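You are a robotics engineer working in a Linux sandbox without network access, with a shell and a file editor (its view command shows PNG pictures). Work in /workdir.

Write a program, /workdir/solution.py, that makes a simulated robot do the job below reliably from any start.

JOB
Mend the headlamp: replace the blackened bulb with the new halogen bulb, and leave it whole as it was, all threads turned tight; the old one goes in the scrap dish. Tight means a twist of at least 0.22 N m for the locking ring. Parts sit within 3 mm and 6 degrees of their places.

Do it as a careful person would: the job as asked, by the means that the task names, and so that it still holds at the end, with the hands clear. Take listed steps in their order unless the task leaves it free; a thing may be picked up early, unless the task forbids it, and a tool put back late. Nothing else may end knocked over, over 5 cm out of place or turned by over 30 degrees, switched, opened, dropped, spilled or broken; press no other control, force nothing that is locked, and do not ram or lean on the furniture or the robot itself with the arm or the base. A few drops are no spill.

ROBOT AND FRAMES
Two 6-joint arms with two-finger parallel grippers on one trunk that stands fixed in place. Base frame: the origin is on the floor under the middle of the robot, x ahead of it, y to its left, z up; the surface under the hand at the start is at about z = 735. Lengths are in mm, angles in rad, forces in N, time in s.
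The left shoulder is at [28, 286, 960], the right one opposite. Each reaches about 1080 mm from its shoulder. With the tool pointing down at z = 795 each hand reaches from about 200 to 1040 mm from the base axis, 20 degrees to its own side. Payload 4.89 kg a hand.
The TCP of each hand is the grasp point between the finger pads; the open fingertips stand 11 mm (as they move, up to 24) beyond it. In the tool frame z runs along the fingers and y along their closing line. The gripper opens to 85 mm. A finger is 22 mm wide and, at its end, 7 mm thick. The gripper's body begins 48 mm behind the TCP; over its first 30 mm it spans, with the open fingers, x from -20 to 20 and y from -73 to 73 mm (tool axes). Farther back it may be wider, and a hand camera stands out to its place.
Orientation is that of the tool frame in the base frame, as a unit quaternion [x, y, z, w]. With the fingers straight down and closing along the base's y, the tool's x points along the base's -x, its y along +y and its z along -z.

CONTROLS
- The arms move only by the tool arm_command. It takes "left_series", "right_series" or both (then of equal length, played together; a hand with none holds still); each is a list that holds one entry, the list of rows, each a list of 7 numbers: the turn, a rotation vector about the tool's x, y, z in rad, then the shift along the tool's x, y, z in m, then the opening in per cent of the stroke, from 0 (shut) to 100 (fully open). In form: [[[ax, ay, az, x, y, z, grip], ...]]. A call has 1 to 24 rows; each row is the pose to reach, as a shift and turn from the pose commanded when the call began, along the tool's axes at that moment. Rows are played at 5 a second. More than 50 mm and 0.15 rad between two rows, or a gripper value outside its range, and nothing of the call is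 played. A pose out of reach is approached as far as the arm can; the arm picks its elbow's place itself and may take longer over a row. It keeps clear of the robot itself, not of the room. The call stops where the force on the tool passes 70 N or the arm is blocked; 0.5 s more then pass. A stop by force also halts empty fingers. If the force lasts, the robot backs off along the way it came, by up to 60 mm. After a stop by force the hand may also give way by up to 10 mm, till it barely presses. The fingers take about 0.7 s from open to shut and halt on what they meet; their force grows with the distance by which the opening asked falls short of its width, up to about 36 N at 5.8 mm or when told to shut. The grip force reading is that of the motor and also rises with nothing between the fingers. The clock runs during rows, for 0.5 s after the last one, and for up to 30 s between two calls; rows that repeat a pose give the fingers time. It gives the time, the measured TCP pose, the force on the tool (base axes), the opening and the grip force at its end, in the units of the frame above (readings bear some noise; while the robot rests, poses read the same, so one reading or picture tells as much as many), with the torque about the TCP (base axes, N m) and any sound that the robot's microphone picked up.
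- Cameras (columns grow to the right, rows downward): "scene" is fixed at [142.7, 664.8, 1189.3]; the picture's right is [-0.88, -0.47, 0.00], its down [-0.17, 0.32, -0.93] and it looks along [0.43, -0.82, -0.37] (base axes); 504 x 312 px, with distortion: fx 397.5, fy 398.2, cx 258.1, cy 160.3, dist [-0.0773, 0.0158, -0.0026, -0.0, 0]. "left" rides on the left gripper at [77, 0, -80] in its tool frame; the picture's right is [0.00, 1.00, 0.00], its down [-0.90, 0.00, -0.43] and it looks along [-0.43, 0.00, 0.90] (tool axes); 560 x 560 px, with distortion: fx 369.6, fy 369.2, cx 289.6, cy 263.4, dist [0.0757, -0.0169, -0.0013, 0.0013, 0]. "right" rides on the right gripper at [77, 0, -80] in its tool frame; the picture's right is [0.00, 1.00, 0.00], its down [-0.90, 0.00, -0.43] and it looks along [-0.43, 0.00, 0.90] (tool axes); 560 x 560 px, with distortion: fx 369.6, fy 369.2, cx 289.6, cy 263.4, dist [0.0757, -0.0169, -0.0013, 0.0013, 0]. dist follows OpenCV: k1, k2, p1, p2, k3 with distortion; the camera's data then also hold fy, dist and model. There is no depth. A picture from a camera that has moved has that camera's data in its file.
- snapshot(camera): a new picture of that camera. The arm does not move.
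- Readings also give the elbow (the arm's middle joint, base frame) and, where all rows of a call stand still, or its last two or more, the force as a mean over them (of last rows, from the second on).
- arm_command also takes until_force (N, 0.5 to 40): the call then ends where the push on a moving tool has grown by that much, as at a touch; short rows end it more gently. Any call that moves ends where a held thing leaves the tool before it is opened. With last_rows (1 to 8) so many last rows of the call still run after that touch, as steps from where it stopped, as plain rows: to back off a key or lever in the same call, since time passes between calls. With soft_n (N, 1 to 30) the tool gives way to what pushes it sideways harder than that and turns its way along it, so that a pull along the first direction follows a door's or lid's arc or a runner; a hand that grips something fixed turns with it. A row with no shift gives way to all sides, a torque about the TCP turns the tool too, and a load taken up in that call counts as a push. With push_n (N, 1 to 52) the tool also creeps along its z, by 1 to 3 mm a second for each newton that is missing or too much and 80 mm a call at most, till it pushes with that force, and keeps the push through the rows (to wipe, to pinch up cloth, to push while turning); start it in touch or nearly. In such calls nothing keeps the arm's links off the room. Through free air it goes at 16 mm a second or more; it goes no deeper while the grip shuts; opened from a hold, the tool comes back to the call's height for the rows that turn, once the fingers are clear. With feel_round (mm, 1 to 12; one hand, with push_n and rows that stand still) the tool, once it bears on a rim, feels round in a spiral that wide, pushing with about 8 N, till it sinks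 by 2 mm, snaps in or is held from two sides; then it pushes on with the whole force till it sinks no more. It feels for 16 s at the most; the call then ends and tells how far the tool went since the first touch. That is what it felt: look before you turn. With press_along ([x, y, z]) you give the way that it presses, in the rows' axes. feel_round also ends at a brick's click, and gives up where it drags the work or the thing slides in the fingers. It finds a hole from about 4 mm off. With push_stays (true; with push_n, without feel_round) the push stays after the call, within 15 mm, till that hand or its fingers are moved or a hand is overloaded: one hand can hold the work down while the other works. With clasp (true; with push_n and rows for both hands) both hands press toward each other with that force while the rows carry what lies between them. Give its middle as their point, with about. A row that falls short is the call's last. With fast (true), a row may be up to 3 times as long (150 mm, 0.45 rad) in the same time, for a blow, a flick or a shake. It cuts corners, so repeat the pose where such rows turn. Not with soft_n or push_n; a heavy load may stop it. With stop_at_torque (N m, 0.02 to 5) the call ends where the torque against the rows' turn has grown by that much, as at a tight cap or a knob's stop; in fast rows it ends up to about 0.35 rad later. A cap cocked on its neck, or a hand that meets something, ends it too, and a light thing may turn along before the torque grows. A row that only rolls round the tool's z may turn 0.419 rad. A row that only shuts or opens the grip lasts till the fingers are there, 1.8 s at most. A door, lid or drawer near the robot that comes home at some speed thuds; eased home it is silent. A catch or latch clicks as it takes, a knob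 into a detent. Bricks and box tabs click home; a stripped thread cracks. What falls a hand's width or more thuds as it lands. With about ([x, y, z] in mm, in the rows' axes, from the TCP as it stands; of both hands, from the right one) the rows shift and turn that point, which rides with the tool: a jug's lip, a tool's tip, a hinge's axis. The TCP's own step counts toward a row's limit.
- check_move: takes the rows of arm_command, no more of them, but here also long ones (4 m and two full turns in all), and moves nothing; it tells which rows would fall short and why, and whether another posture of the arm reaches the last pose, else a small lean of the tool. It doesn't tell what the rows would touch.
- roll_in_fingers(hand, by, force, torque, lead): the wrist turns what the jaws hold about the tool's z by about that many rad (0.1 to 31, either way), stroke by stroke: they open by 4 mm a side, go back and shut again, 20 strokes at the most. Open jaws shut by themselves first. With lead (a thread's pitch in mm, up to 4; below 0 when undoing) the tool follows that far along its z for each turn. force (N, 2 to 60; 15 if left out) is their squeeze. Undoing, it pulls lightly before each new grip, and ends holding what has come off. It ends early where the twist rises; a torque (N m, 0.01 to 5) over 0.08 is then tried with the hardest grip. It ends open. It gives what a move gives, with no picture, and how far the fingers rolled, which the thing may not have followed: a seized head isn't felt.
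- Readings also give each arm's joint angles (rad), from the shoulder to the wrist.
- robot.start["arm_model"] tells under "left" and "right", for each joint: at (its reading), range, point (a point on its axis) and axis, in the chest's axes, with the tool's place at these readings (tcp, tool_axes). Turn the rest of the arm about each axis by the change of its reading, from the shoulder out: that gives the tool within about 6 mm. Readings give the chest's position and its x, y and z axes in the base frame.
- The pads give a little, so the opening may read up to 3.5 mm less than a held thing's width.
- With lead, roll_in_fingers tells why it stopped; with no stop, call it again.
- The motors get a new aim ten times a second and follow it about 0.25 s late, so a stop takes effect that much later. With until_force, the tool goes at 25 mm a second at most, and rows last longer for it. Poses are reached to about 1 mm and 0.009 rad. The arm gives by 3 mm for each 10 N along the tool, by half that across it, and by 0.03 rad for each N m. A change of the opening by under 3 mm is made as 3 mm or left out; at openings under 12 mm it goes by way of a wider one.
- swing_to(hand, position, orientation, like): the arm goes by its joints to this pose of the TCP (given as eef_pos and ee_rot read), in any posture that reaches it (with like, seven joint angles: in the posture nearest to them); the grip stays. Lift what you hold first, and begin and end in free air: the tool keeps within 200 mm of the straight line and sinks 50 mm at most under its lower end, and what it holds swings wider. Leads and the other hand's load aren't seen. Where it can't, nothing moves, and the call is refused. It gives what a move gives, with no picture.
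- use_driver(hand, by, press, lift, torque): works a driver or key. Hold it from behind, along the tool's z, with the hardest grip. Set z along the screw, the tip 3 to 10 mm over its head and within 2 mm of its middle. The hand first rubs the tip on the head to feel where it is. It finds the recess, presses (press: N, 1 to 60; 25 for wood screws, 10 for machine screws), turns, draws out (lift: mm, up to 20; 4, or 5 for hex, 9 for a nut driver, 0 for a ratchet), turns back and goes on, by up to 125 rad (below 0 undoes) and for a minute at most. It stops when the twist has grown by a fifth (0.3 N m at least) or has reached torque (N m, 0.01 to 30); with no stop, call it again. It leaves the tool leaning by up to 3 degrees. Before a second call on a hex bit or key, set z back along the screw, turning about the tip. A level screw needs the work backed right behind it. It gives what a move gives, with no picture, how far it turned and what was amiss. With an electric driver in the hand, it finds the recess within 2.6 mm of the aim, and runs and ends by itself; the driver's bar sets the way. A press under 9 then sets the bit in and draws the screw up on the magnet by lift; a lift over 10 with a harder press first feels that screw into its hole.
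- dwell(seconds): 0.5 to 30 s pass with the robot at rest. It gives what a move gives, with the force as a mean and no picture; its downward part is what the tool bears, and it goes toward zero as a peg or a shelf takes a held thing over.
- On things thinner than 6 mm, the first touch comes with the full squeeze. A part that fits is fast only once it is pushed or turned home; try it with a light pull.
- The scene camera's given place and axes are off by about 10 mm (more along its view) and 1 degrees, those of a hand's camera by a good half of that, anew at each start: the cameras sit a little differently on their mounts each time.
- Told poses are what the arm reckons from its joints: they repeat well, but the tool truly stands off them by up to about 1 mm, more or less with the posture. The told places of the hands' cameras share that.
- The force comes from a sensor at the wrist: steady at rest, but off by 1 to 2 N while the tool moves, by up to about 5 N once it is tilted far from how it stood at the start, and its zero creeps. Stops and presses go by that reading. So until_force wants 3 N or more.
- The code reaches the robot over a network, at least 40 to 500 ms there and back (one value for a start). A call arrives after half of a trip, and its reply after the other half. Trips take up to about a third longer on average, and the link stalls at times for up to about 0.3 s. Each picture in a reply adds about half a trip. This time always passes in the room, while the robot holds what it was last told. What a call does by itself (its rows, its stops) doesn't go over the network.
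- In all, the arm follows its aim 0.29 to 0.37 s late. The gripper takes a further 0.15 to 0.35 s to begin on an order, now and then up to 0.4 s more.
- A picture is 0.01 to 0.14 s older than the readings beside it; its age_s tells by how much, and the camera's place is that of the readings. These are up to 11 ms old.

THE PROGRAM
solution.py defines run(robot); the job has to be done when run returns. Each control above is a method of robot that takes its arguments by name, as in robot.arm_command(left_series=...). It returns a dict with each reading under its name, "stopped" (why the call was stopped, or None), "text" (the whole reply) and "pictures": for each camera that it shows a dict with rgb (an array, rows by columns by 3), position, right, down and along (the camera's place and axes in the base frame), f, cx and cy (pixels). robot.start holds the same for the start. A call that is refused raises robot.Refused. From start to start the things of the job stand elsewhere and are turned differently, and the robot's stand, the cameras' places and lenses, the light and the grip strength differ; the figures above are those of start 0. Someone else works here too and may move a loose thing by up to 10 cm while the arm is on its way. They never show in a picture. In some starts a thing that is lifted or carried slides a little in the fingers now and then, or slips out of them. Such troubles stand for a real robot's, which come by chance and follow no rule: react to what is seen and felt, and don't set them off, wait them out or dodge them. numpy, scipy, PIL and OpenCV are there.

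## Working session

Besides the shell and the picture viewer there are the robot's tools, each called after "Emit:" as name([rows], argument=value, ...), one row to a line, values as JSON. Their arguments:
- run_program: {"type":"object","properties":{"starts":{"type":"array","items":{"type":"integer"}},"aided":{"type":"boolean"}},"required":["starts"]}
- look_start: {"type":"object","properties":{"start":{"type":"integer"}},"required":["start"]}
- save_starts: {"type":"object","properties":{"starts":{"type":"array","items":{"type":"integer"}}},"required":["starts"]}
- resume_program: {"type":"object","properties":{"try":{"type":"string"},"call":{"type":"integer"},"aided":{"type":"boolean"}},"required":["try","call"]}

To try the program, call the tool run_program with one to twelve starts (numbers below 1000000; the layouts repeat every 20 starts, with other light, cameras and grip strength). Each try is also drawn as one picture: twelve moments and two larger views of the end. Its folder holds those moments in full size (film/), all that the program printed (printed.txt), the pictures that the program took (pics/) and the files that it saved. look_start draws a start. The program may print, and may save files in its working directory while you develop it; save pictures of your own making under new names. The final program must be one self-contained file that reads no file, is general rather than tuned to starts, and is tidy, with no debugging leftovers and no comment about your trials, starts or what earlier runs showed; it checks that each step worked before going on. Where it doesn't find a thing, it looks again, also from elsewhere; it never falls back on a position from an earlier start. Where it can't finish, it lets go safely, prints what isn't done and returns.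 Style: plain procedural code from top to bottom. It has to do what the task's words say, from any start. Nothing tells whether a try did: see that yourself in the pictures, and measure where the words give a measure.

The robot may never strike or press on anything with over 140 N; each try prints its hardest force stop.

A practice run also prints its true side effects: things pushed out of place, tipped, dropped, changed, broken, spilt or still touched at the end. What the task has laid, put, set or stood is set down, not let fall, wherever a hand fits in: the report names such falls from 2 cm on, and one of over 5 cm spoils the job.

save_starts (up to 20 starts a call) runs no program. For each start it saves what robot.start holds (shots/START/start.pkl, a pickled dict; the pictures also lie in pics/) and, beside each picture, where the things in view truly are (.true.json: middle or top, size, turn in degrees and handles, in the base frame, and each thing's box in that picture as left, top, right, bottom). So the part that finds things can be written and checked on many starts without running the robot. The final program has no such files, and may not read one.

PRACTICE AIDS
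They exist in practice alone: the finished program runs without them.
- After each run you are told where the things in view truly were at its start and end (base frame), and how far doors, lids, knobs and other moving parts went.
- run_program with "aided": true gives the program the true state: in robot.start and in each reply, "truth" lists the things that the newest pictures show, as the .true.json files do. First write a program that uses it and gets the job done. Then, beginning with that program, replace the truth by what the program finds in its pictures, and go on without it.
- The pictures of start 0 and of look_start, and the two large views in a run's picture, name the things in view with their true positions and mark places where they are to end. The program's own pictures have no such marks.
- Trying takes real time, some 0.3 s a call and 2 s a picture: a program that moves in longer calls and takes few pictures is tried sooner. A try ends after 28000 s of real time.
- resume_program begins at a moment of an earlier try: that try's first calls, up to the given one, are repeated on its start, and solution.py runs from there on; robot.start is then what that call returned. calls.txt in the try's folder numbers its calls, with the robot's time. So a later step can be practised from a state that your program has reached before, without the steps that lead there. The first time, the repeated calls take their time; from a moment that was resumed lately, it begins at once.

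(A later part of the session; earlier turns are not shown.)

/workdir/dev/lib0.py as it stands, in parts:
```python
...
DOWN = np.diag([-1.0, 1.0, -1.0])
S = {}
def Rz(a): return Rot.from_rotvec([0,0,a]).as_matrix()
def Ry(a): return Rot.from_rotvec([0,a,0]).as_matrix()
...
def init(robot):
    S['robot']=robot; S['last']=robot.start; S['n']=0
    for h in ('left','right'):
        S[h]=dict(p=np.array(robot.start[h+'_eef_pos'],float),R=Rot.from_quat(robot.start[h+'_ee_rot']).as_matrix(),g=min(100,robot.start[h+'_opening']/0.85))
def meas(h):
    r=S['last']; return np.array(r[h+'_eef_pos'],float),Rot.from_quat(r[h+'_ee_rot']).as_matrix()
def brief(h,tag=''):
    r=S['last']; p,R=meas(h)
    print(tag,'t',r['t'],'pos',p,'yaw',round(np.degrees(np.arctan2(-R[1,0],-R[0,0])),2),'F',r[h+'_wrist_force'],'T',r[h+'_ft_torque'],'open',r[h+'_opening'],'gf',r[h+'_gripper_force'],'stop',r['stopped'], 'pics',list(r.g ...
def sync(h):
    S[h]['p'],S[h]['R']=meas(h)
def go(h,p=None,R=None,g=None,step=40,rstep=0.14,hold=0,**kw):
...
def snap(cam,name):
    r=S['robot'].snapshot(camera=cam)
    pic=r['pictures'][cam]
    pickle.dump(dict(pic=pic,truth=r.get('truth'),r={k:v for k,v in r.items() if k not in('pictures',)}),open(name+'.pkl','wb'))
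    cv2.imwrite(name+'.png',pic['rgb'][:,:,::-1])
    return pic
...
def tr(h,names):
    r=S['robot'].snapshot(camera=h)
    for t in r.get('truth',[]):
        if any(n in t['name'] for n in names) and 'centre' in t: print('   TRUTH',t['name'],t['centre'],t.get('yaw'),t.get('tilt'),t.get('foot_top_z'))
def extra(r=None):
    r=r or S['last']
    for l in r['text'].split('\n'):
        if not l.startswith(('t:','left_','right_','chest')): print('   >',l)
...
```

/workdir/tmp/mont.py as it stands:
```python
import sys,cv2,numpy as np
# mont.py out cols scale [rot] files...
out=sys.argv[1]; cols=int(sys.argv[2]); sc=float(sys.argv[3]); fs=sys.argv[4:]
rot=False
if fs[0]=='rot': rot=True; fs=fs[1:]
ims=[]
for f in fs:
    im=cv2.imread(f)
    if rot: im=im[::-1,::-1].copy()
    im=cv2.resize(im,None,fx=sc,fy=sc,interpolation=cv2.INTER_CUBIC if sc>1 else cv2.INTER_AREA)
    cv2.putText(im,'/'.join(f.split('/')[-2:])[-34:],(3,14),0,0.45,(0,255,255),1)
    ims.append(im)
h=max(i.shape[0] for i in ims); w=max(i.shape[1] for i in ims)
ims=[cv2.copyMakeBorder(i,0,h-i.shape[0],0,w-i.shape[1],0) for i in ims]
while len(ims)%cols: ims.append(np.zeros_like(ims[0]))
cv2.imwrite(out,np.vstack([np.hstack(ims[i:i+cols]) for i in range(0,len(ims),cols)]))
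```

View /workdir/tmp/m2.png

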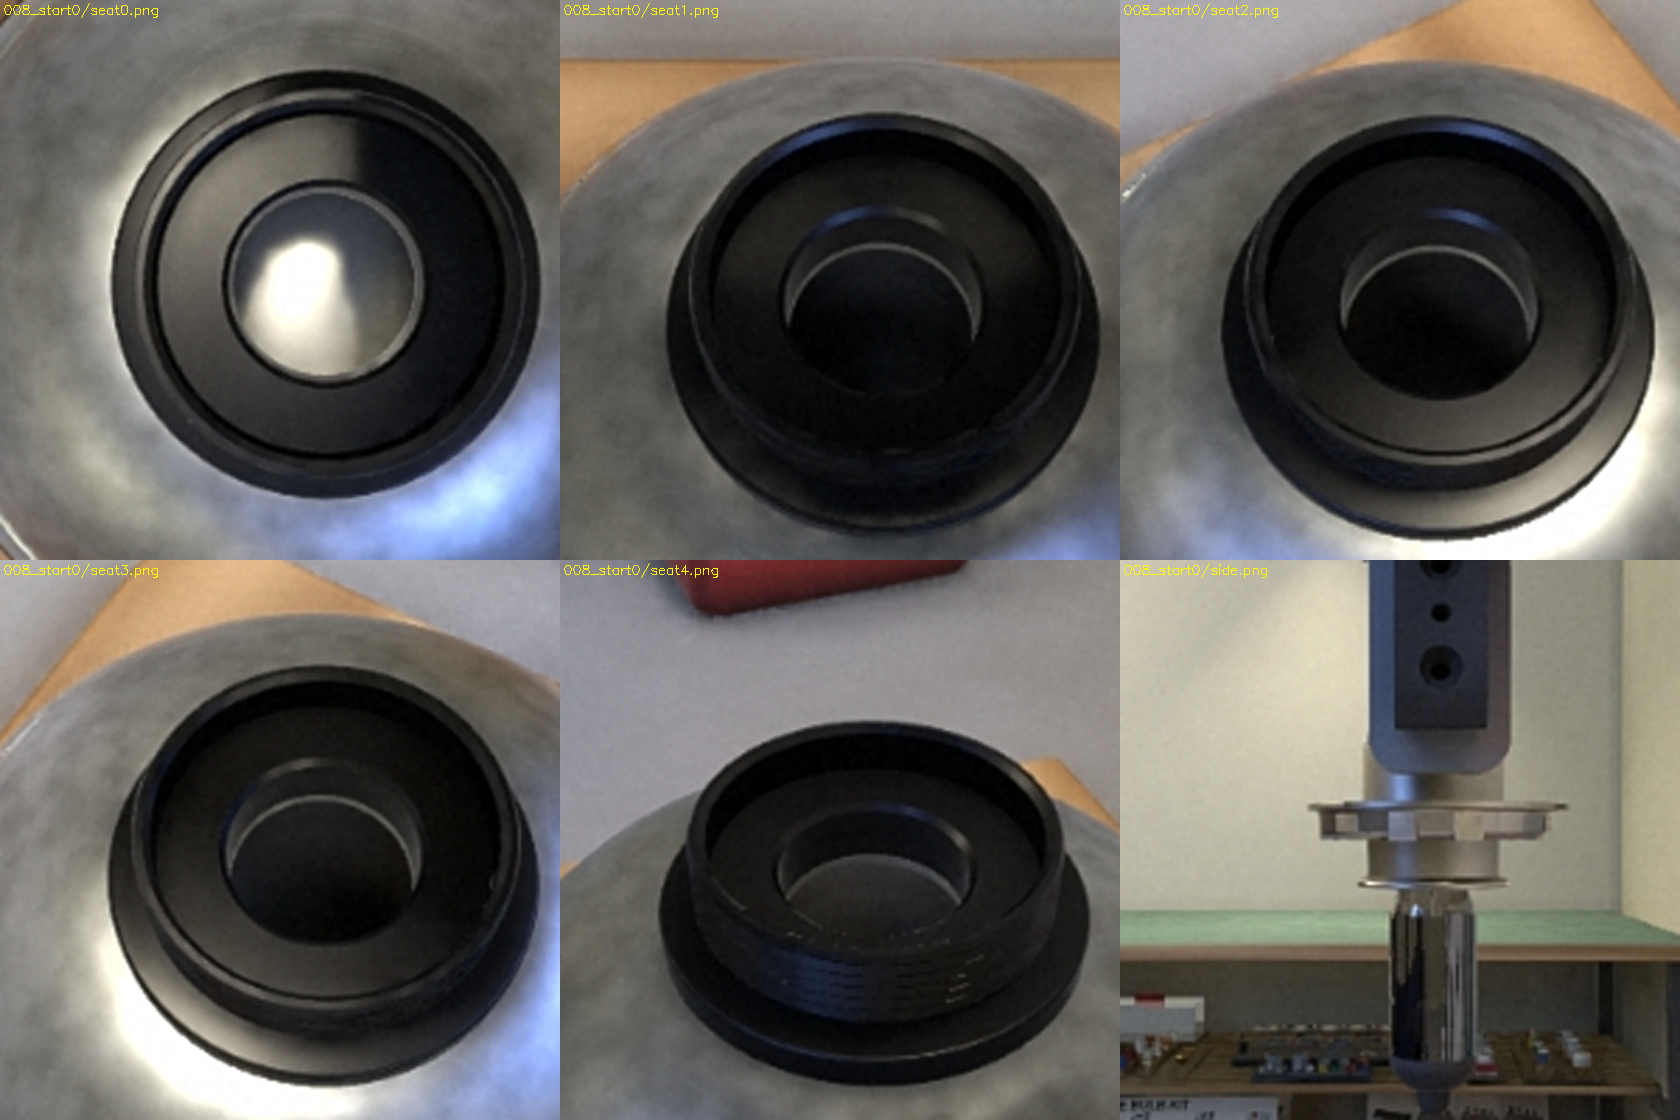

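View /workdir/tmp/m.png

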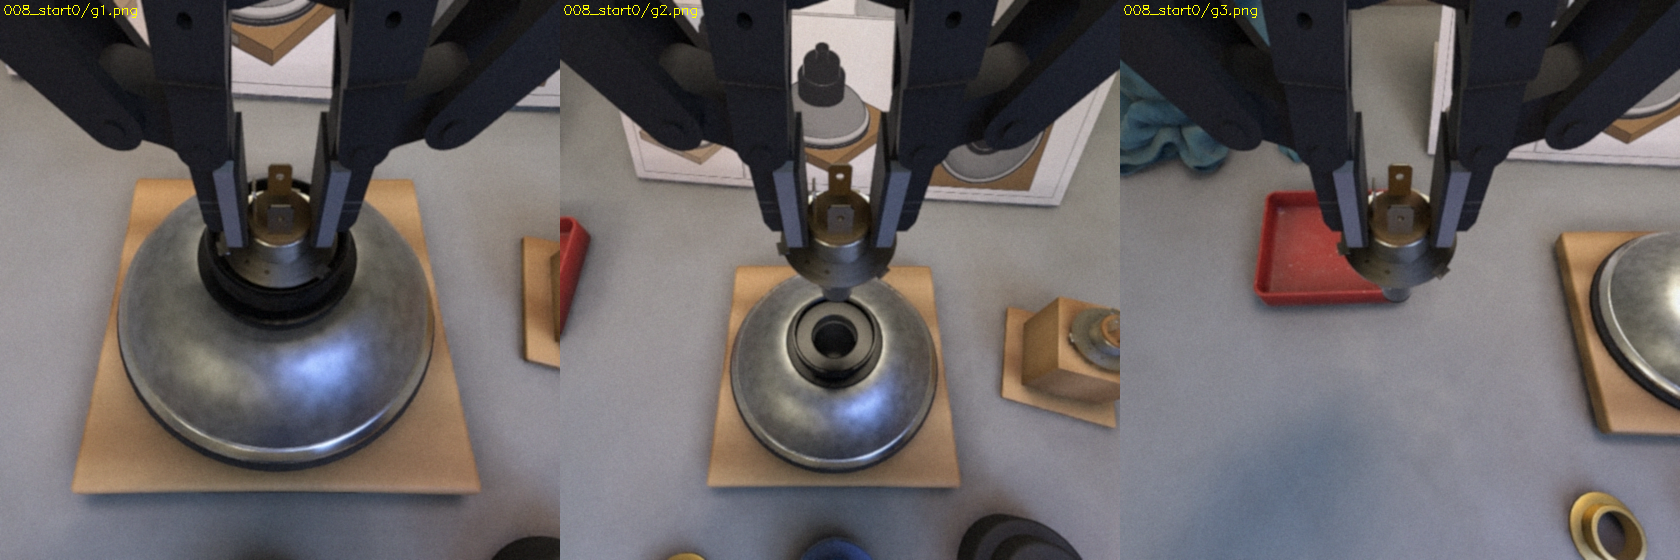

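```bash
cd /workdir; cat >> dev/lib0.py <<'E'
def settle(h,p=None,R=None,tol=0.3,n=3):
    p=S[h]['p'].copy() if p is None else np.array(p,float); R=S[h]['R'].copy() if R is None else R
    go(h,p,R)
    for i in range(n):
        mp,mR=meas(h)
        e=np.linalg.norm(mp-p); a=np.linalg.norm(Rot.from_matrix(mR.T@R).as_rotvec())
        print('      settle',i,np.round(mp-p,2),round(a,4))
        if e<tol and a<0.004: break
        sync(h); go(h,p,R)
E
cat dev/lib0.py > solution.py; cat >> solution.py <<'E'
def run(robot):
    init(robot)
    h='left'; S[h]['g']=0
    go(h,[500,203,950],Rz(np.radians(90))@DOWN); print(S['last']['text'].split('\n')[-3])
    go(h,[500,203,950],Rz(np.radians(170))@DOWN); print(S['last']['text'].split('\n')[-3])
    R=Rz(np.radians(170))@Ry(np.radians(55))@DOWN
    tipp=np.array([589+30,203-5,739.])
    go(h,tipp+[0,0,100]-R[:,2]*82,R); brief(h); print(S['last']['left_joint angles'])
    go(h,tipp+[0,0,15]-R[:,2]*82,R); brief(h)
    go(h,tipp+[0,0,-8]-R[:,2]*82,R,until_force=3,step=3); brief(h); tr(h,['blackened']); snap('scene','s0'); snap(h,'d0')
    go(h,g=48,hold=3); brief(h); extra(); tr(h,['blackened']); snap(h,'d1')
    go(h,S[h]['p']+[-20,0,100]); tr(h,['blackened'])
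    go(h,[450,300,1000],Rz(np.radians(90))@DOWN)
    go(h,[450,400,1100],DOWN)
    h='right'
    R=Rz(np.radians(-15))@DOWN
    go(h,[520,-264,900],R,g=50)
    settle(h,[520,-264,850])
    go(h,[520,-264,827],until_force=5); brief(h,'down')
    go(h,g=0,hold=2); brief(h,'grip')
    go(h,[520,-264,900]); tr(h,['halogen'])
    go(h,[520,-264,925]); 
    settle(h,[515,-85,925],DOWN); tr(h,['halogen'])
    settle(h,[515,-85,868],DOWN); snap(h,'n0')
    go(h,[515,-85,840],until_force=4,step=3); brief(h,'in'); tr(h,['halogen'])
    go(h,g=50,hold=2); tr(h,['halogen'])
    go(h,[515,-85,900]); tr(h,['halogen'])
    go(h,[370,11,900],g=70)
    settle(h,[370,11,790])
    go(h,[370,11,765.5],until_force=5); go(h,g=0,hold=2); brief(h,'grip')
    go(h,[370,11,890]); settle(h,[515,-85,890]); tr(h,['collar'])
    go(h,[515,-85,840],until_force=4,step=3); brief(h,'in'); tr(h,['collar'])
    go(h,g=60,hold=2); go(h,[515,-85,900]); tr(h,['collar','halogen'])
    go(h,[370,-87,900],g=90)
    settle(h,[370,-87,800])
    go(h,[370,-87,777],until_force=5); go(h,g=0,hold=2); brief(h,'grip')
    go(h,[370,-87,900]); settle(h,[515,-85,900]); tr(h,['ring'])
    go(h,[515,-85,848],until_force=4,step=3); brief(h,'in'); extra(); tr(h,['ring'])
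E
tail -1 runs/008_start0/calls.txt
```

```text
157 321.3 s arm_command
```

Emit:
resume_program(try="008_start0", call=157, aided=true)

```text
start 0: the program ran to its end; ended at 406 s after 69 calls; force stops 0; side effects: hl ring is still touched; picture: runs/009_start0/film.png
truly, at the start (base frame, mm): headlamp unit middle [515.0, -85.0, 777.0], turned -90.0 degrees; halogen bulb middle [521.0, -263.0, 785.0], turned -105.0 degrees; rubber dust cap middle [515.0, -85.0, 835.0], turned -90.0 degrees; scrap dish top [589.0, 203.0, 739.0], turned -88.0 degrees; bulb block middle [520.0, -264.0, 764.0], turned -105.0 degrees; scrap dish middle [589.0, 203.0, 748.0], turned -88.0 degrees; headlamp leaflet middle [790.0, -104.0, 868.0], turned -95.0 degrees
truly, at the end (base frame, mm): headlamp unit middle [515.0, -85.0, 777.0], turned -90.0 degrees; halogen bulb middle [516.0, -85.0, 803.0], turned -91.0 degrees; pressure collar middle [516.0, -85.0, 826.0], turned -90.0 degrees; locking ring middle [515.0, -84.0, 835.0], turned 89.0 degrees; rubber dust cap middle [379.0, -199.0, 768.0], turned -90.0 degrees; blackened bulb middle [591.0, 189.0, 755.0], turned 74.0 degrees; scrap dish top [589.0, 203.0, 739.0], turned -88.0 degrees; bulb block middle [520.0, -264.0, 764.0], turned -105.0 degrees; headlamp leaflet middle [790.0, -104.0, 868.0], turned -95.0 degrees; scrap dish middle [589.0, 203.0, 748.0], turned -88.0 degrees
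lb [515.0, -84.0, 882.0] -90.0 180 [842.0, 922.0]
      settle 0 [-0.6 -0.4 -0.7] 0.0028
      settle 1 [ 0.6 -0.1  0.4] 0.0082
      settle 2 [ 0.4  0.1 -0.7] 0.0045
in t 363.1 pos [515.1 -85.1 848.2] yaw -0.0 F [0.7, -0.2, 0.5] T [0.02, 0.1, 0.01] open 23.1 gf 35.6 stop stopped in row 9 (right hand): the force on the tool changed by as much as was asked; the commanded pose now lies on the row's line, as far along as the tool got pics [] {}
   TRUTH halogen bulb [515.0, -84.0, 806.0] -90.0 180 [766.0, 846.0]
   TRUTH halogen bulb [516.0, -85.0, 803.0] -91.0 180 [763.0, 843.0]
   TRUTH halogen bulb [516.0, -85.0, 803.0] -91.0 180 [763.0, 843.0]
      settle 0 [-0.8  0.5  0.1] 0.002
      settle 1 [ 0.5 -0.1 -0.1] 0.0
      settle 2 [-0.5 -0.8 -0.1] 0.0
grip t 375.8 pos [370.5  11.7 766. ] yaw -0.0 F [0.1, 0.1, 1.2] T [0.01, 0.04, 0.02] open 32.3 gf 36.0 stop None pics [] {}
      settle 0 [0.7 0.4 0.4] 0.0
      settle 1 [0.3 0.7 0.3] 0.0
      settle 2 [-0.8  0.2 -0.9] 0.0
   TRUTH pressure collar [515.0, -85.0, 869.0] -90.0 0 [859.0, 879.0]
in t 385.9 pos [515.4 -85.4 847.3] yaw -0.0 F [0.3, 0.3, 1.6] T [-0.04, 0.07, 0.0] open 32.3 gf 35.6 stop stopped in row 17 (right hand): the force on the tool changed by as much as was asked; the commanded pose now lies on the row's line, as far along as the tool got pics [] {}
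   TRUTH pressure collar [516.0, -85.0, 826.0] -90.0 0 [817.0, 836.0]
   TRUTH halogen bulb [516.0, -85.0, 803.0] -91.0 180 [763.0, 843.0]
   TRUTH pressure collar [516.0, -85.0, 826.0] -90.0 0 [817.0, 836.0]
      settle 0 [-0.6 -0.7  0.2] 0.0
      settle 1 [ 0.6 -0.3 -0.1] 0.0
      settle 2 [-0.1  0.8 -0.1] 0.0
grip t 398.2 pos [369.6 -87.5 777.1] yaw -0.0 F [0.3, 0.0, 1.3] T [0.02, 0.04, 0.01] open 44.9 gf 36.3 stop None pics [] {}
      settle 0 [0.1 0.  0.4] 0.0
      settle 1 [-0.2  0.1  0.1] 0.0
   TRUTH locking ring [515.0, -84.0, 874.0] 89.0 0 [858.0, 891.0]
in t 406.1 pos [515.1 -84.8 860.9] yaw -0.0 F [0.5, 0.4, 0.8] T [-0.05, 0.06, 0.01] open 44.9 gf 35.8 stop stopped in row 16 (right hand): the force on the tool changed by as much as was asked; the commanded pose now lies on the row's line, as far along as the tool got pics [] {}
   > right joints allow a turn about the tool's z of: [2.618, -3.316]
   > stopped in row 16 (right hand): the force on the tool changed by as much as was asked; the commanded pose now lies on the row's line, as far along as the tool got
   TRUTH locking ring [515.0, -84.0, 835.0] 89.0 1 [818.0, 852.0]
```

```bash
cd /workdir; cut -c1-190 runs/009_start0/printed.txt; python3 tmp/mont.py tmp/m.png 4 0.8 runs/009_start0/s0.png runs/009_start0/d[01].png runs/009_start0/n0.png; tail -1 runs/009_start0/calls.txt
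```

```text
left joints allow a turn about the tool's z of: [4.712, -1.222]
left joints allow a turn about the tool's z of: [6.109, 0.0]
 t 329.2 pos [553.1 207.4 887.1] yaw 165.75 F [1.0, -0.3, -1.6] T [-0.01, -0.09, -0.01] open 23.1 gf 36.1 stop None pics [] {}
[0.089, 0.499, 0.0, 2.506, 3.957, 1.431, 3.049]
 t 330.5 pos [553.9 207.6 801.7] yaw 165.83 F [1.4, -0.3, -0.6] T [0.04, 0.03, 0.01] open 23.1 gf 35.8 stop None pics [] {}
 t 332.6 pos [553.9 207.  786.5] yaw 165.78 F [1.4, -0.1, -1.7] T [0.0, -0.06, -0.01] open 23.1 gf 35.7 stop stopped in row 7 (left hand): the force on the tool changed by as much as was ask
   TRUTH blackened bulb [588.0, 197.0, 763.0] 75.0 123 [722.0, 804.0]
 t 335.1 pos [553.8 207.  786.4] yaw 165.84 F [1.3, 0.2, -1.3] T [-0.03, -0.06, -0.06] open 40.9 gf 0.0 stop None pics [] {}
   > left joints allow a turn about the tool's z of: [6.109, 0.0]
   TRUTH blackened bulb [591.0, 189.0, 755.0] 74.0 108 [714.0, 795.0]
   TRUTH blackened bulb [591.0, 189.0, 755.0] 74.0 108 [714.0, 795.0]
      settle 0 [-0.1 -0.2  0.1] 0.003
down t 347.8 pos [ 520.  -264.3  827.5] yaw -15.06 F [0.3, -0.3, 0.9] T [0.05, 0.05, 0.03] open 43.2 gf 0.2 stop None pics [] {}
grip t 349.7 pos [ 520.  -264.3  827.6] yaw -15.06 F [0.3, -0.2, 0.8] T [0.03, 0.04, 0.02] open 23.1 gf 35.4 stop None pics [] {}
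   TRUTH halogen bulb [520.0, -263.0, 858.0] -105.0 180 [818.0, 898.0]
      settle 0 [0.1 0.4 0.3] 0.0045
      settle 1 [-0.6 -0.6  0.3] 0.0082
      settle 2 [0.1 0.2 0.3] 0.0063
   TRUTH halogen bulb [515.0, -84.0, 882.0] -90.0 180 [842.0, 922.0]
      settle 0 [-0.6 -0.4 -0.7] 0.0028
      settle 1 [ 0.6 -0.1  0.4] 0.0082
      settle 2 [ 0.4  0.1 -0.7] 0.0045
in t 363.1 pos [515.1 -85.1 848.2] yaw -0.0 F [0.7, -0.2, 0.5] T [0.02, 0.1, 0.01] open 23.1 gf 35.6 stop stopped in row 9 (right hand): the force on the tool changed by as much as was asked
   TRUTH halogen bulb [515.0, -84.0, 806.0] -90.0 180 [766.0, 846.0]
   TRUTH halogen bulb [516.0, -85.0, 803.0] -91.0 180 [763.0, 843.0]
   TRUTH halogen bulb [516.0, -85.0, 803.0] -91.0 180 [763.0, 843.0]
      settle 0 [-0.8  0.5  0.1] 0.002
      settle 1 [ 0.5 -0.1 -0.1] 0.0
      settle 2 [-0.5 -0.8 -0.1] 0.0
grip t 375.8 pos [370.5  11.7 766. ] yaw -0.0 F [0.1, 0.1, 1.2] T [0.01, 0.04, 0.02] open 32.3 gf 36.0 stop None pics [] {}
      settle 0 [0.7 0.4 0.4] 0.0
      settle 1 [0.3 0.7 0.3] 0.0
      settle 2 [-0.8  0.2 -0.9] 0.0
   TRUTH pressure collar [515.0, -85.0, 869.0] -90.0 0 [859.0, 879.0]
in t 385.9 pos [515.4 -85.4 847.3] yaw -0.0 F [0.3, 0.3, 1.6] T [-0.04, 0.07, 0.0] open 32.3 gf 35.6 stop stopped in row 17 (right hand): the force on the tool changed by as much as was aske
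   TRUTH pressure collar [516.0, -85.0, 826.0] -90.0 0 [817.0, 836.0]
   TRUTH halogen bulb [516.0, -85.0, 803.0] -91.0 180 [763.0, 843.0]
   TRUTH pressure collar [516.0, -85.0, 826.0] -90.0 0 [817.0, 836.0]
      settle 0 [-0.6 -0.7  0.2] 0.0
      settle 1 [ 0.6 -0.3 -0.1] 0.0
      settle 2 [-0.1  0.8 -0.1] 0.0
grip t 398.2 pos [369.6 -87.5 777.1] yaw -0.0 F [0.3, 0.0, 1.3] T [0.02, 0.04, 0.01] open 44.9 gf 36.3 stop None pics [] {}
      settle 0 [0.1 0.  0.4] 0.0
      settle 1 [-0.2  0.1  0.1] 0.0
   TRUTH locking ring [515.0, -84.0, 874.0] 89.0 0 [858.0, 891.0]
in t 406.1 pos [515.1 -84.8 860.9] yaw -0.0 F [0.5, 0.4, 0.8] T [-0.05, 0.06, 0.01] open 44.9 gf 35.8 stop stopped in row 16 (right hand): the force on the tool changed by as much as was ask
   > right joints allow a turn about the tool's z of: [2.618, -3.316]
   > stopped in row 16 (right hand): the force on the tool changed by as much as was asked; the commanded pose now lies on the row's line, as far along as the tool got
   TRUTH locking ring [515.0, -84.0, 835.0] 89.0 1 [818.0, 852.0]
226 406.2 s snapshot
```

View /workdir/tmp/m.png

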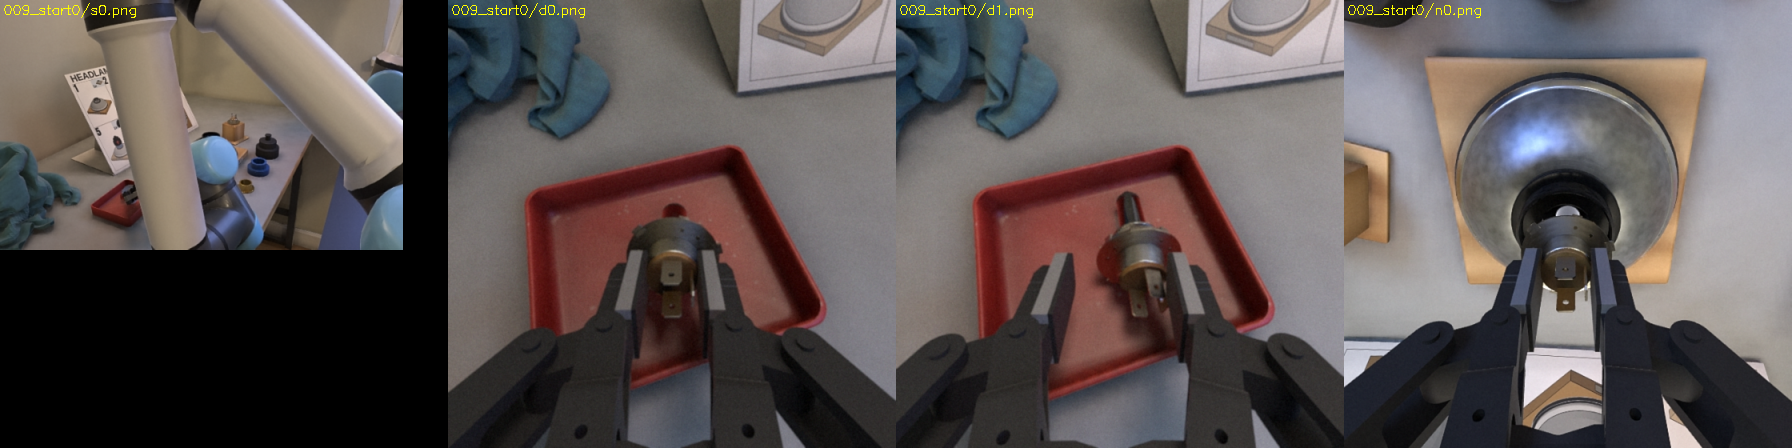

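```bash
cd /workdir; cat dev/lib0.py > solution.py; cat >> solution.py <<'E'
def run(robot):
    h='right'
    r=robot.dwell(seconds=0.5); robot.start.update(r)
    init(robot); S[h]['g']=0; S[h]['R']=DOWN
    brief(h)
    r=go(h,hold=4,push_n=8,feel_round=3); brief(h,'feel'); extra(); tr(h,['ring']); sync(h)
    for i in range(3):
        r=robot.roll_in_fingers(hand=h,by=25,force=30,lead=2,torque=0.35); S['last']=r; brief(h,'roll'); extra(); tr(h,['ring'])
        if r['stopped']: break
    sync(h); S[h]['g']=80
    go(h,g=0,hold=2); brief(h,'grip')
    for k in range(4):
        go(h,R=Rz(-0.05)@S[h]['R'],hold=2); brief(h,'twist'); extra()
    tr(h,['ring'])
    go(h,g=80,hold=2)
    go(h,[515,-85,920],DOWN); snap(h,'r0')
    go(h,[379,-199,900],g=50)
    go(h,[379,-199,813],until_force=5); go(h,g=0,hold=2); brief(h,'grip')
    go(h,[379,-199,935]); settle(h,[515,-85,935]); tr(h,['cap'])
    go(h,[515,-85,875],until_force=4,step=3); brief(h,'in'); extra(); tr(h,['cap'])
    for k in range(8):
        go(h,S[h]['p']-[0,0,1.5],hold=2); brief(h,'push'); extra(); tr(h,['cap'])
    go(h,S[h]['p']+[0,0,8],hold=2); brief(h,'push'); 
    go(h,g=50,hold=2);go(h,[515,-85,950]); tr(h,['cap'])
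E
```

```text
(no output)
```

Emit:
resume_program(try="009_start0", call=226, aided=true)

```text
start 0: the program ran to its end; ended at 537 s after 45 calls; force stops 0; side effects: none; picture: runs/010_start0/film.png
truly, at the start (base frame, mm): headlamp unit middle [515.0, -85.0, 777.0], turned -90.0 degrees; halogen bulb middle [521.0, -263.0, 785.0], turned -105.0 degrees; rubber dust cap middle [515.0, -85.0, 835.0], turned -90.0 degrees; scrap dish top [589.0, 203.0, 739.0], turned -88.0 degrees; bulb block middle [520.0, -264.0, 764.0], turned -105.0 degrees; scrap dish middle [589.0, 203.0, 748.0], turned -88.0 degrees; headlamp leaflet middle [790.0, -104.0, 868.0], turned -95.0 degrees
truly, at the end (base frame, mm): headlamp unit middle [515.0, -85.0, 777.0], turned -90.0 degrees; pressure collar middle [516.0, -85.0, 826.0], turned -90.0 degrees; rubber dust cap middle [515.0, -85.0, 835.0], turned -90.0 degrees; blackened bulb middle [591.0, 189.0, 755.0], turned 74.0 degrees; scrap dish top [589.0, 203.0, 739.0], turned -88.0 degrees; bulb block middle [520.0, -264.0, 764.0], turned -105.0 degrees; headlamp leaflet middle [790.0, -104.0, 868.0], turned -95.0 degrees; scrap dish middle [589.0, 203.0, 748.0], turned -88.0 degrees
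sked; the commanded pose now lies on the row's line, as far along as the tool got
   TRUTH rubber dust cap [515.0, -85.0, 836.0] -90.0 0 [802.0, 870.0]
push t 521.7 pos [514.5 -85.1 880.2] yaw -0.0 F [0.5, 0.0, 3.4] T [-0.05, 0.08, 0.01] open 19.5 gf 35.6 stop None pics [] {}
   > right joints allow a turn about the tool's z of: [2.618, -3.316]
   TRUTH rubber dust cap [515.0, -85.0, 836.0] -90.0 0 [802.0, 870.0]
push t 523.2 pos [514.5 -85.1 880. ] yaw -0.0 F [-0.4, -0.6, 7.7] T [-0.08, 0.1, 0.0] open 19.5 gf 36.5 stop None pics [] {}
   > right joints allow a turn about the tool's z of: [2.618, -3.316]
   TRUTH rubber dust cap [515.0, -85.0, 836.0] -90.0 0 [802.0, 869.0]
push t 524.7 pos [514.7 -85.1 879.9] yaw -0.0 F [-0.6, -0.8, 10.4] T [-0.07, 0.17, 0.0] open 19.5 gf 35.9 stop None pics [] {}
   > right joints allow a turn about the tool's z of: [2.618, -3.316]
   TRUTH rubber dust cap [515.0, -85.0, 836.0] -90.0 0 [802.0, 869.0]
push t 526.1 pos [514.1 -85.4 878.9] yaw -0.0 F [-3.9, -3.1, 14.1] T [-0.02, 0.17, 0.02] open 19.5 gf 35.5 stop None pics [] {}
   > right joints allow a turn about the tool's z of: [2.618, -3.316]
   > heard: snap
   TRUTH rubber dust cap [515.0, -85.0, 835.0] -90.0 0 [801.0, 868.0]
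push t 527.6 pos [514.1 -85.4 878.9] yaw -0.0 F [-4.9, -3.2, 16.2] T [-0.07, 0.2, 0.0] open 19.5 gf 35.8 stop None pics [] {}
   > right joints allow a turn about the tool's z of: [2.618, -3.316]
   TRUTH rubber dust cap [515.0, -85.0, 835.0] -90.0 0 [801.0, 868.0]
push t 529.2 pos [514.1 -85.4 878.9] yaw -0.0 F [-5.9, -4.2, 20.8] T [-0.03, 0.23, 0.01] open 19.5 gf 35.5 stop None pics [] {}
   > right joints allow a turn about the tool's z of: [2.618, -3.316]
   TRUTH rubber dust cap [515.0, -85.0, 835.0] -90.0 0 [801.0, 868.0]
push t 530.7 pos [514.1 -85.4 878.9] yaw -0.0 F [-6.4, -4.4, 23.3] T [-0.06, 0.26, -0.01] open 19.5 gf 35.8 stop None pics [] {}
   > right joints allow a turn about the tool's z of: [2.618, -3.316]
   TRUTH rubber dust cap [515.0, -85.0, 835.0] -90.0 0 [801.0, 868.0]
push t 532.2 pos [514.2 -85.4 878.9] yaw -0.0 F [-7.6, -4.7, 28.1] T [-0.11, 0.27, 0.0] open 19.5 gf 35.4 stop None pics [] {}
   > right joints allow a turn about the tool's z of: [2.618, -3.316]
   TRUTH rubber dust cap [515.0, -85.0, 835.0] -90.0 0 [801.0, 868.0]
push t 533.7 pos [514.2 -85.4 878.9] yaw -0.0 F [-3.6, -2.5, 9.2] T [-0.03, 0.11, 0.0] open 19.5 gf 36.2 stop None pics [] {}
   TRUTH rubber dust cap [515.0, -85.0, 835.0] -90.0 0 [801.0, 868.0]
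```

```bash
cd /workdir; grep -v "joints allow" runs/010_start0/printed.txt | cut -c1-250 | head -24
```

```text
 t 407.4 pos [515.2 -85.  861. ] yaw -0.0 F [0.5, 0.5, 1.1] T [-0.06, 0.07, 0.02] open 44.9 gf 35.3 stop None pics [] {}
feel t 413.2 pos [514.9 -85.8 854.1] yaw 0.46 F [0.6, 0.9, 1.6] T [-0.1, 0.02, 0.01] open 44.9 gf 35.3 stop stopped in row 5 (right hand): it sank and bears again, or is held from two sides; the commanded pose is now the measured one pics [] {}
   > the right tool went since the first touch: [0.0, -0.1, -0.1]
   > stopped in row 5 (right hand): it sank and bears again, or is held from two sides; the commanded pose is now the measured one
   TRUTH locking ring [515.0, -85.0, 828.0] 89.0 0 [812.0, 845.0]
roll t 490.6 pos [514.3 -85.6 849.8] yaw 40.24 F [0.4, 0.6, 1.3] T [-0.09, 0.08, 0.01] open 66.3 gf 0.2 stop the twist at the wrist rose to the torque asked for pics [] {}
   > fingers rolled: 15.691
   > strokes: 8
   > stopped: the twist at the wrist rose to the torque asked for
   TRUTH locking ring [515.0, -85.0, 823.0] -107.0 0 [807.0, 840.0]
grip t 492.6 pos [514.3 -85.7 849.8] yaw 40.24 F [-0.5, 1.0, 1.2] T [-0.09, -0.03, 0.29] open 44.6 gf 35.8 stop None pics [] {}
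twist t 494.0 pos [514.4 -85.6 849.8] yaw 38.54 F [1.1, -0.2, 1.2] T [0.08, 0.25, 0.66] open 43.9 gf 35.5 stop None pics [] {}
twist t 495.2 pos [514.3 -85.6 849.7] yaw 35.75 F [0.3, -1.1, 1.7] T [-0.04, 0.11, 0.58] open 44.6 gf 35.4 stop None pics [] {}
twist t 496.6 pos [514.2 -85.7 849.7] yaw 32.77 F [1.2, 0.0, 1.0] T [0.26, 0.22, 0.62] open 44.9 gf 35.4 stop None pics [] {}
twist t 497.9 pos [514.2 -85.7 849.6] yaw 29.91 F [1.3, 0.2, 1.0] T [0.17, 0.21, 0.59] open 44.9 gf 36.1 stop None pics [] {}
   TRUTH locking ring [515.0, -85.0, 823.0] -107.0 0 [807.0, 840.0]
grip t 509.4 pos [ 378.6 -199.2  813. ] yaw -0.0 F [0.4, 0.6, 1.2] T [-0.06, 0.08, 0.01] open 19.5 gf 35.7 stop None pics [] {}
      settle 0 [ 0.2  0.7 -0.2] 0.002
      settle 1 [-0.4 -0.8  0.2] 0.002
      settle 2 [ 0.6 -0.1  0.6] 0.002
   TRUTH rubber dust cap [515.0, -85.0, 890.0] -90.0 0 [856.0, 924.0]
in t 520.2 pos [514.5 -85.  880.3] yaw -0.0 F [0.6, 0.1, 2.1] T [-0.06, 0.1, 0.01] open 19.5 gf 35.8 stop stopped in row 20 (right hand): the force on the tool changed by as much as was asked; the commanded pose now lies on the row's line, as far alo
   > stopped in row 20 (right hand): the force on the tool changed by as much as was asked; the commanded pose now lies on the row's line, as far along as the tool got
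   TRUTH rubber dust cap [515.0, -85.0, 836.0] -90.0 0 [802.0, 870.0]
```

```bash
cd /workdir; cat > dev/geo.py <<'E'
import numpy as np, cv2, pickle
def K(p): return np.array([[p['f'],0,p['cx']],[0,p['fy'],p['cy']],[0,0,1.]])
def back(p,uv,z):
    n=cv2.undistortPoints(np.array(uv,float).reshape(-1,1,2),K(p),np.array(p['dist'])).reshape(-1,2)
    d=n[:,:1]*p['right']+n[:,1:]*p['down']+p['along']
    return p['position']+d*((z-p['position'][2])/d[:,2:])
E
python3 - <<'E'
import sys; sys.path.insert(0,'dev')
from geo import *
p=pickle.load(open('shots/0/start.pkl','rb'))['pictures']['scene']
print(back(p,[[400,143],[315,310]],735))
p=pickle.load(open('shots/9/start.pkl','rb'))['pictures']['scene']
print(back(p,[[965-504,772-624],[742-504,932-624],[848-504,640-624]],735)-[465,15,0])
p=pickle.load(open('shots/10/start.pkl','rb'))['pictures']['scene']
print(back(p,[[1258-1008,888-624],[1082-1008,850-624]],735)-[515,15,0])
E
cat dev/lib0.py > solution.py; cat >> solution.py <<'E'
N=[0]
def shot(h,name):
    r=S['robot'].snapshot(camera=h); pic=r['pictures'][h]
    N[0]+=1
    pickle.dump(dict(pic=pic,truth=r.get('truth'),hand=h,tool=meas(h),opening=S['last'][h+'_opening']),open(f'{N[0]:03d}_{name}.pkl','wb'))
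    S['T']={t['name']:t for t in r['truth'] if 'centre' in t}
    S.setdefault('all',{}).update(S['T'])
    return S['T']
def say(tag,h,name):
    t=S['T'].get(name); r=S['last']
    print(tag,name,'t',r['t'],'tcp',r[h+'_eef_pos'],'open',r[h+'_opening'],'|',t and (t['centre'],t['yaw'],t['tilt']),'|',(r['stopped'] or '')[:60],r.get('heard',''))
def look(h,name,pt,R=DOWN):
    go(h,[pt[0],pt[1],max(960,S[h]['p'][2])],R,g=100)
    T=shot(h,'far_'+name.split()[-1])
    if name not in T: print('NOT SEEN',name); raise SystemExit
    c=np.array(T[name]['centre']); 
    if np.linalg.norm(c[:2]-np.array(pt[:2]))>4: print('MOVED',name,pt,c,T[name]['tilt'])
    return c
def take(h,name,c,z,g,R=DOWN):
    for k in range(3):
        go(h,[c[0],c[1],z+55],R,g=100)
        T=shot(h,'near_'+name.split()[-1]); c2=np.array(T[name]['centre'])
        if np.linalg.norm(c2[:2]-c[:2])<4: break
        print('MOVED late',name,c,c2); c=c2
    go(h,[c[0],c[1],z+20],R,g=g)
    go(h,[c[0],c[1],z],until_force=6)
    go(h,g=0,hold=2); shot(h,'grip_'+name.split()[-1]); say('grip',h,name)
def carry(h,name,pts,R=None):
    for i,p in enumerate(pts):
        r=go(h,p,R if i>0 else None); 
        if r['stopped'] or i in(0,len(pts)-1) or r[h+'_opening']<10:
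            shot(h,'held_'+name.split()[-1]); say('carry',h,name); extra2()
        if r['stopped'] or r[h+'_opening']<10:
            S['robot'].dwell(seconds=2); shot('scene','lost') if 0 else None
            go(h,S[h]['p']+[0,0,120],g=100); shot(h,'lost'); say('LOST',h,name); raise SystemExit
def extra2():
    for l in S['last']['text'].split('\n'):
        if l.startswith('heard'): print('   >',l)
def put(h,name,z,g):
    p=S[h]['p']
    go(h,[p[0],p[1],z+8]); go(h,[p[0],p[1],z-6],until_force=4,step=3); say('put',h,name); extra2()
    go(h,g=g,hold=2)
    go(h,[p[0],p[1],z+70])
def job(robot):
    init(robot); h='right'
    go('left',[430,430,1150])
    go(h,[430,-100,1170],DOWN)
    T=shot(h,'survey')
    L=np.array(T['headlamp unit']['centre']); x,y=L[:2]
    for k,(yaw,dx,dy,z) in enumerate([(0,0,0,980),(90,0,0,915),(150,0,0,915),(-90,0,0,915),(0,20,0,915)]):
        if yaw==-90: go(h,R=Rz(0.3)@DOWN)
        go(h,[x+dx,y+dy,z],Rz(np.radians(yaw))@DOWN); shot(h,'cal')
    P={'rubber dust cap':L+[-115,-135,0],'locking ring':L+[10,142,0],'pressure collar':L+[-85,142,0]}
    n='rubber dust cap'; take(h,n,L,879,50); carry(h,n,[[x,y,935],[*P[n][:2],935]]); put(h,n,813,60)
    go(h,[*P[n][:2],930])
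    n='locking ring'; go(h,[x,y,930]); take(h,n,L,849,80)
    r=robot.roll_in_fingers(hand=h,by=-25,force=40,lead=-2); S['last']=r; sync(h); say('undo',h,n); print(r['fingers rolled'],r['strokes'],np.round(Rot.from_matrix(DOWN.T@S[h]['R']).as_rotvec(),3))
    if r[h+'_opening']>50: raise SystemExit
    p=S[h]['p']; go(h,p+[0,0,30]); 
    if abs(Rot.from_matrix(DOWN.T@S[h]['R']).as_rotvec()[2])>2.4: go(h,p+[0,0,40],Rz(np.pi/2*np.sign(-r['right_joint angles'][6]))@DOWN)
    carry(h,n,[[x,y,900],[*P[n][:2],900]],DOWN); put(h,n,777,85)
    go(h,[*P[n][:2],910])
    n='pressure collar'; go(h,[x,y,910]); take(h,n,L,847,60); carry(h,n,[[x,y,885],[*P[n][:2],885]]); put(h,n,765,70)
    go(h,[*P[n][:2],950]); go(h,[430,-330,1050],g=100)
    h='left'; n='blackened bulb'
    go(h,[450,200,1100]); T=shot(h,'survey'); D=np.array(T['scrap dish']['centre'])
    for k,(yaw,dx,dy,z) in enumerate([(0,0,0,980),(70,0,0,915),(-90,0,0,915),(0,20,0,915)]):
        go(h,[x+dx,y+dy,z],Rz(np.radians(yaw))@DOWN); shot(h,'cal')
    take(h,n,L,845,50); carry(h,n,[[x,y,915],[D[0]-70,D[1],915]]); D=np.array(S['all']['scrap dish']['centre'])
    a=np.arctan2(D[1]-420,D[0]-60)-0.25
    go(h,R=Rz(np.radians(80))@DOWN)
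    R=Rz(np.pi+a)@Ry(np.radians(52))@DOWN
    tipp=np.array([D[0]+30*np.cos(a),D[1]+30*np.sin(a),739.])
    carry(h,n,[S[h]['p'],tipp+[0,0,80]-R[:,2]*82],R)
    go(h,tipp+[0,0,15]-R[:,2]*82,R)
    go(h,tipp+[0,0,-8]-R[:,2]*82,R,until_force=3,step=3); say('lay',h,n)
    go(h,g=48,hold=3); extra2(); go(h,S[h]['p']+[-20,0,100]); shot(h,'laid'); say('laid',h,n)
    go(h,[450,300,1000],Rz(np.radians(80))@DOWN); go(h,[430,430,1100],DOWN)
    h='right'; n='halogen bulb'
    c=look(h,n,[480,y-220]); R=Rz(np.radians(S['T'][n]['yaw']+90))@DOWN
    take(h,n,c-[0.5,0.5,0],827,50,R); p=S[h]['p']; carry(h,n,[[p[0],p[1],915],[x,y,915]],DOWN); put(h,n,845,50)
    for n,z0,z1,g in [('pressure collar',765.5,847,65),('locking ring',777,854,85),('rubber dust cap',813,879,55)]:
        go(h,S[h]['p']*[1,1,0]+[0,0,960]); c=look(h,n,P[n]); take(h,n,c,z0,g); p=S[h]['p']
        carry(h,n,[[p[0],p[1],z1+52],[x,y,z1+52]])
        if n=='pressure collar': put(h,n,z1,g)
        elif n=='locking ring':
            go(h,[x,y,868]); go(h,[x,y,848],until_force=4,step=3); say('on',h,n)
            go(h,hold=4,push_n=8,feel_round=3); say('feel',h,n); sync(h)
            r=robot.roll_in_fingers(hand=h,by=25,force=30,lead=2,torque=0.35); S['last']=r; sync(h); shot(h,'tight'); say('tight',h,n); print(r['fingers rolled'],r['strokes'])
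            S[h]['g']=80; go(h,S[h]['p']+[0,0,60])
            if abs(Rot.from_matrix(DOWN.T@S[h]['R']).as_rotvec()[2])>2.4: go(h,R=Rz(np.pi/2*np.sign(-r['right_joint angles'][6]))@DOWN)
        else:
            go(h,[x,y,890]); go(h,[x,y,872],until_force=4,step=3); say('on',h,n); extra2()
            for f in (15,30,45):
                r=go(h,hold=6,push_n=f); say(f'push{f}',h,n); extra2(); sync(h)
                if 'snap' in r['text']: break
            go(h,g=55,hold=2); go(h,[x,y,930],g=100); shot(h,'end'); say('end',h,n)
def run(robot):
    try: job(robot)
    except SystemExit: pass
E
```

```text
[[ 313.60738808 -738.94219594  735.        ]
 [ 294.02109889  181.46253065  735.        ]]
[[-224.30723577 -588.03622222  735.        ]
 [-235.03103164  173.63622775  735.        ]
 [ 343.10845066 -604.47456068  735.        ]]
[[-213.95974368  568.74198671  735.        ]
 [ 447.50462881  604.0353627   735.        ]]
```

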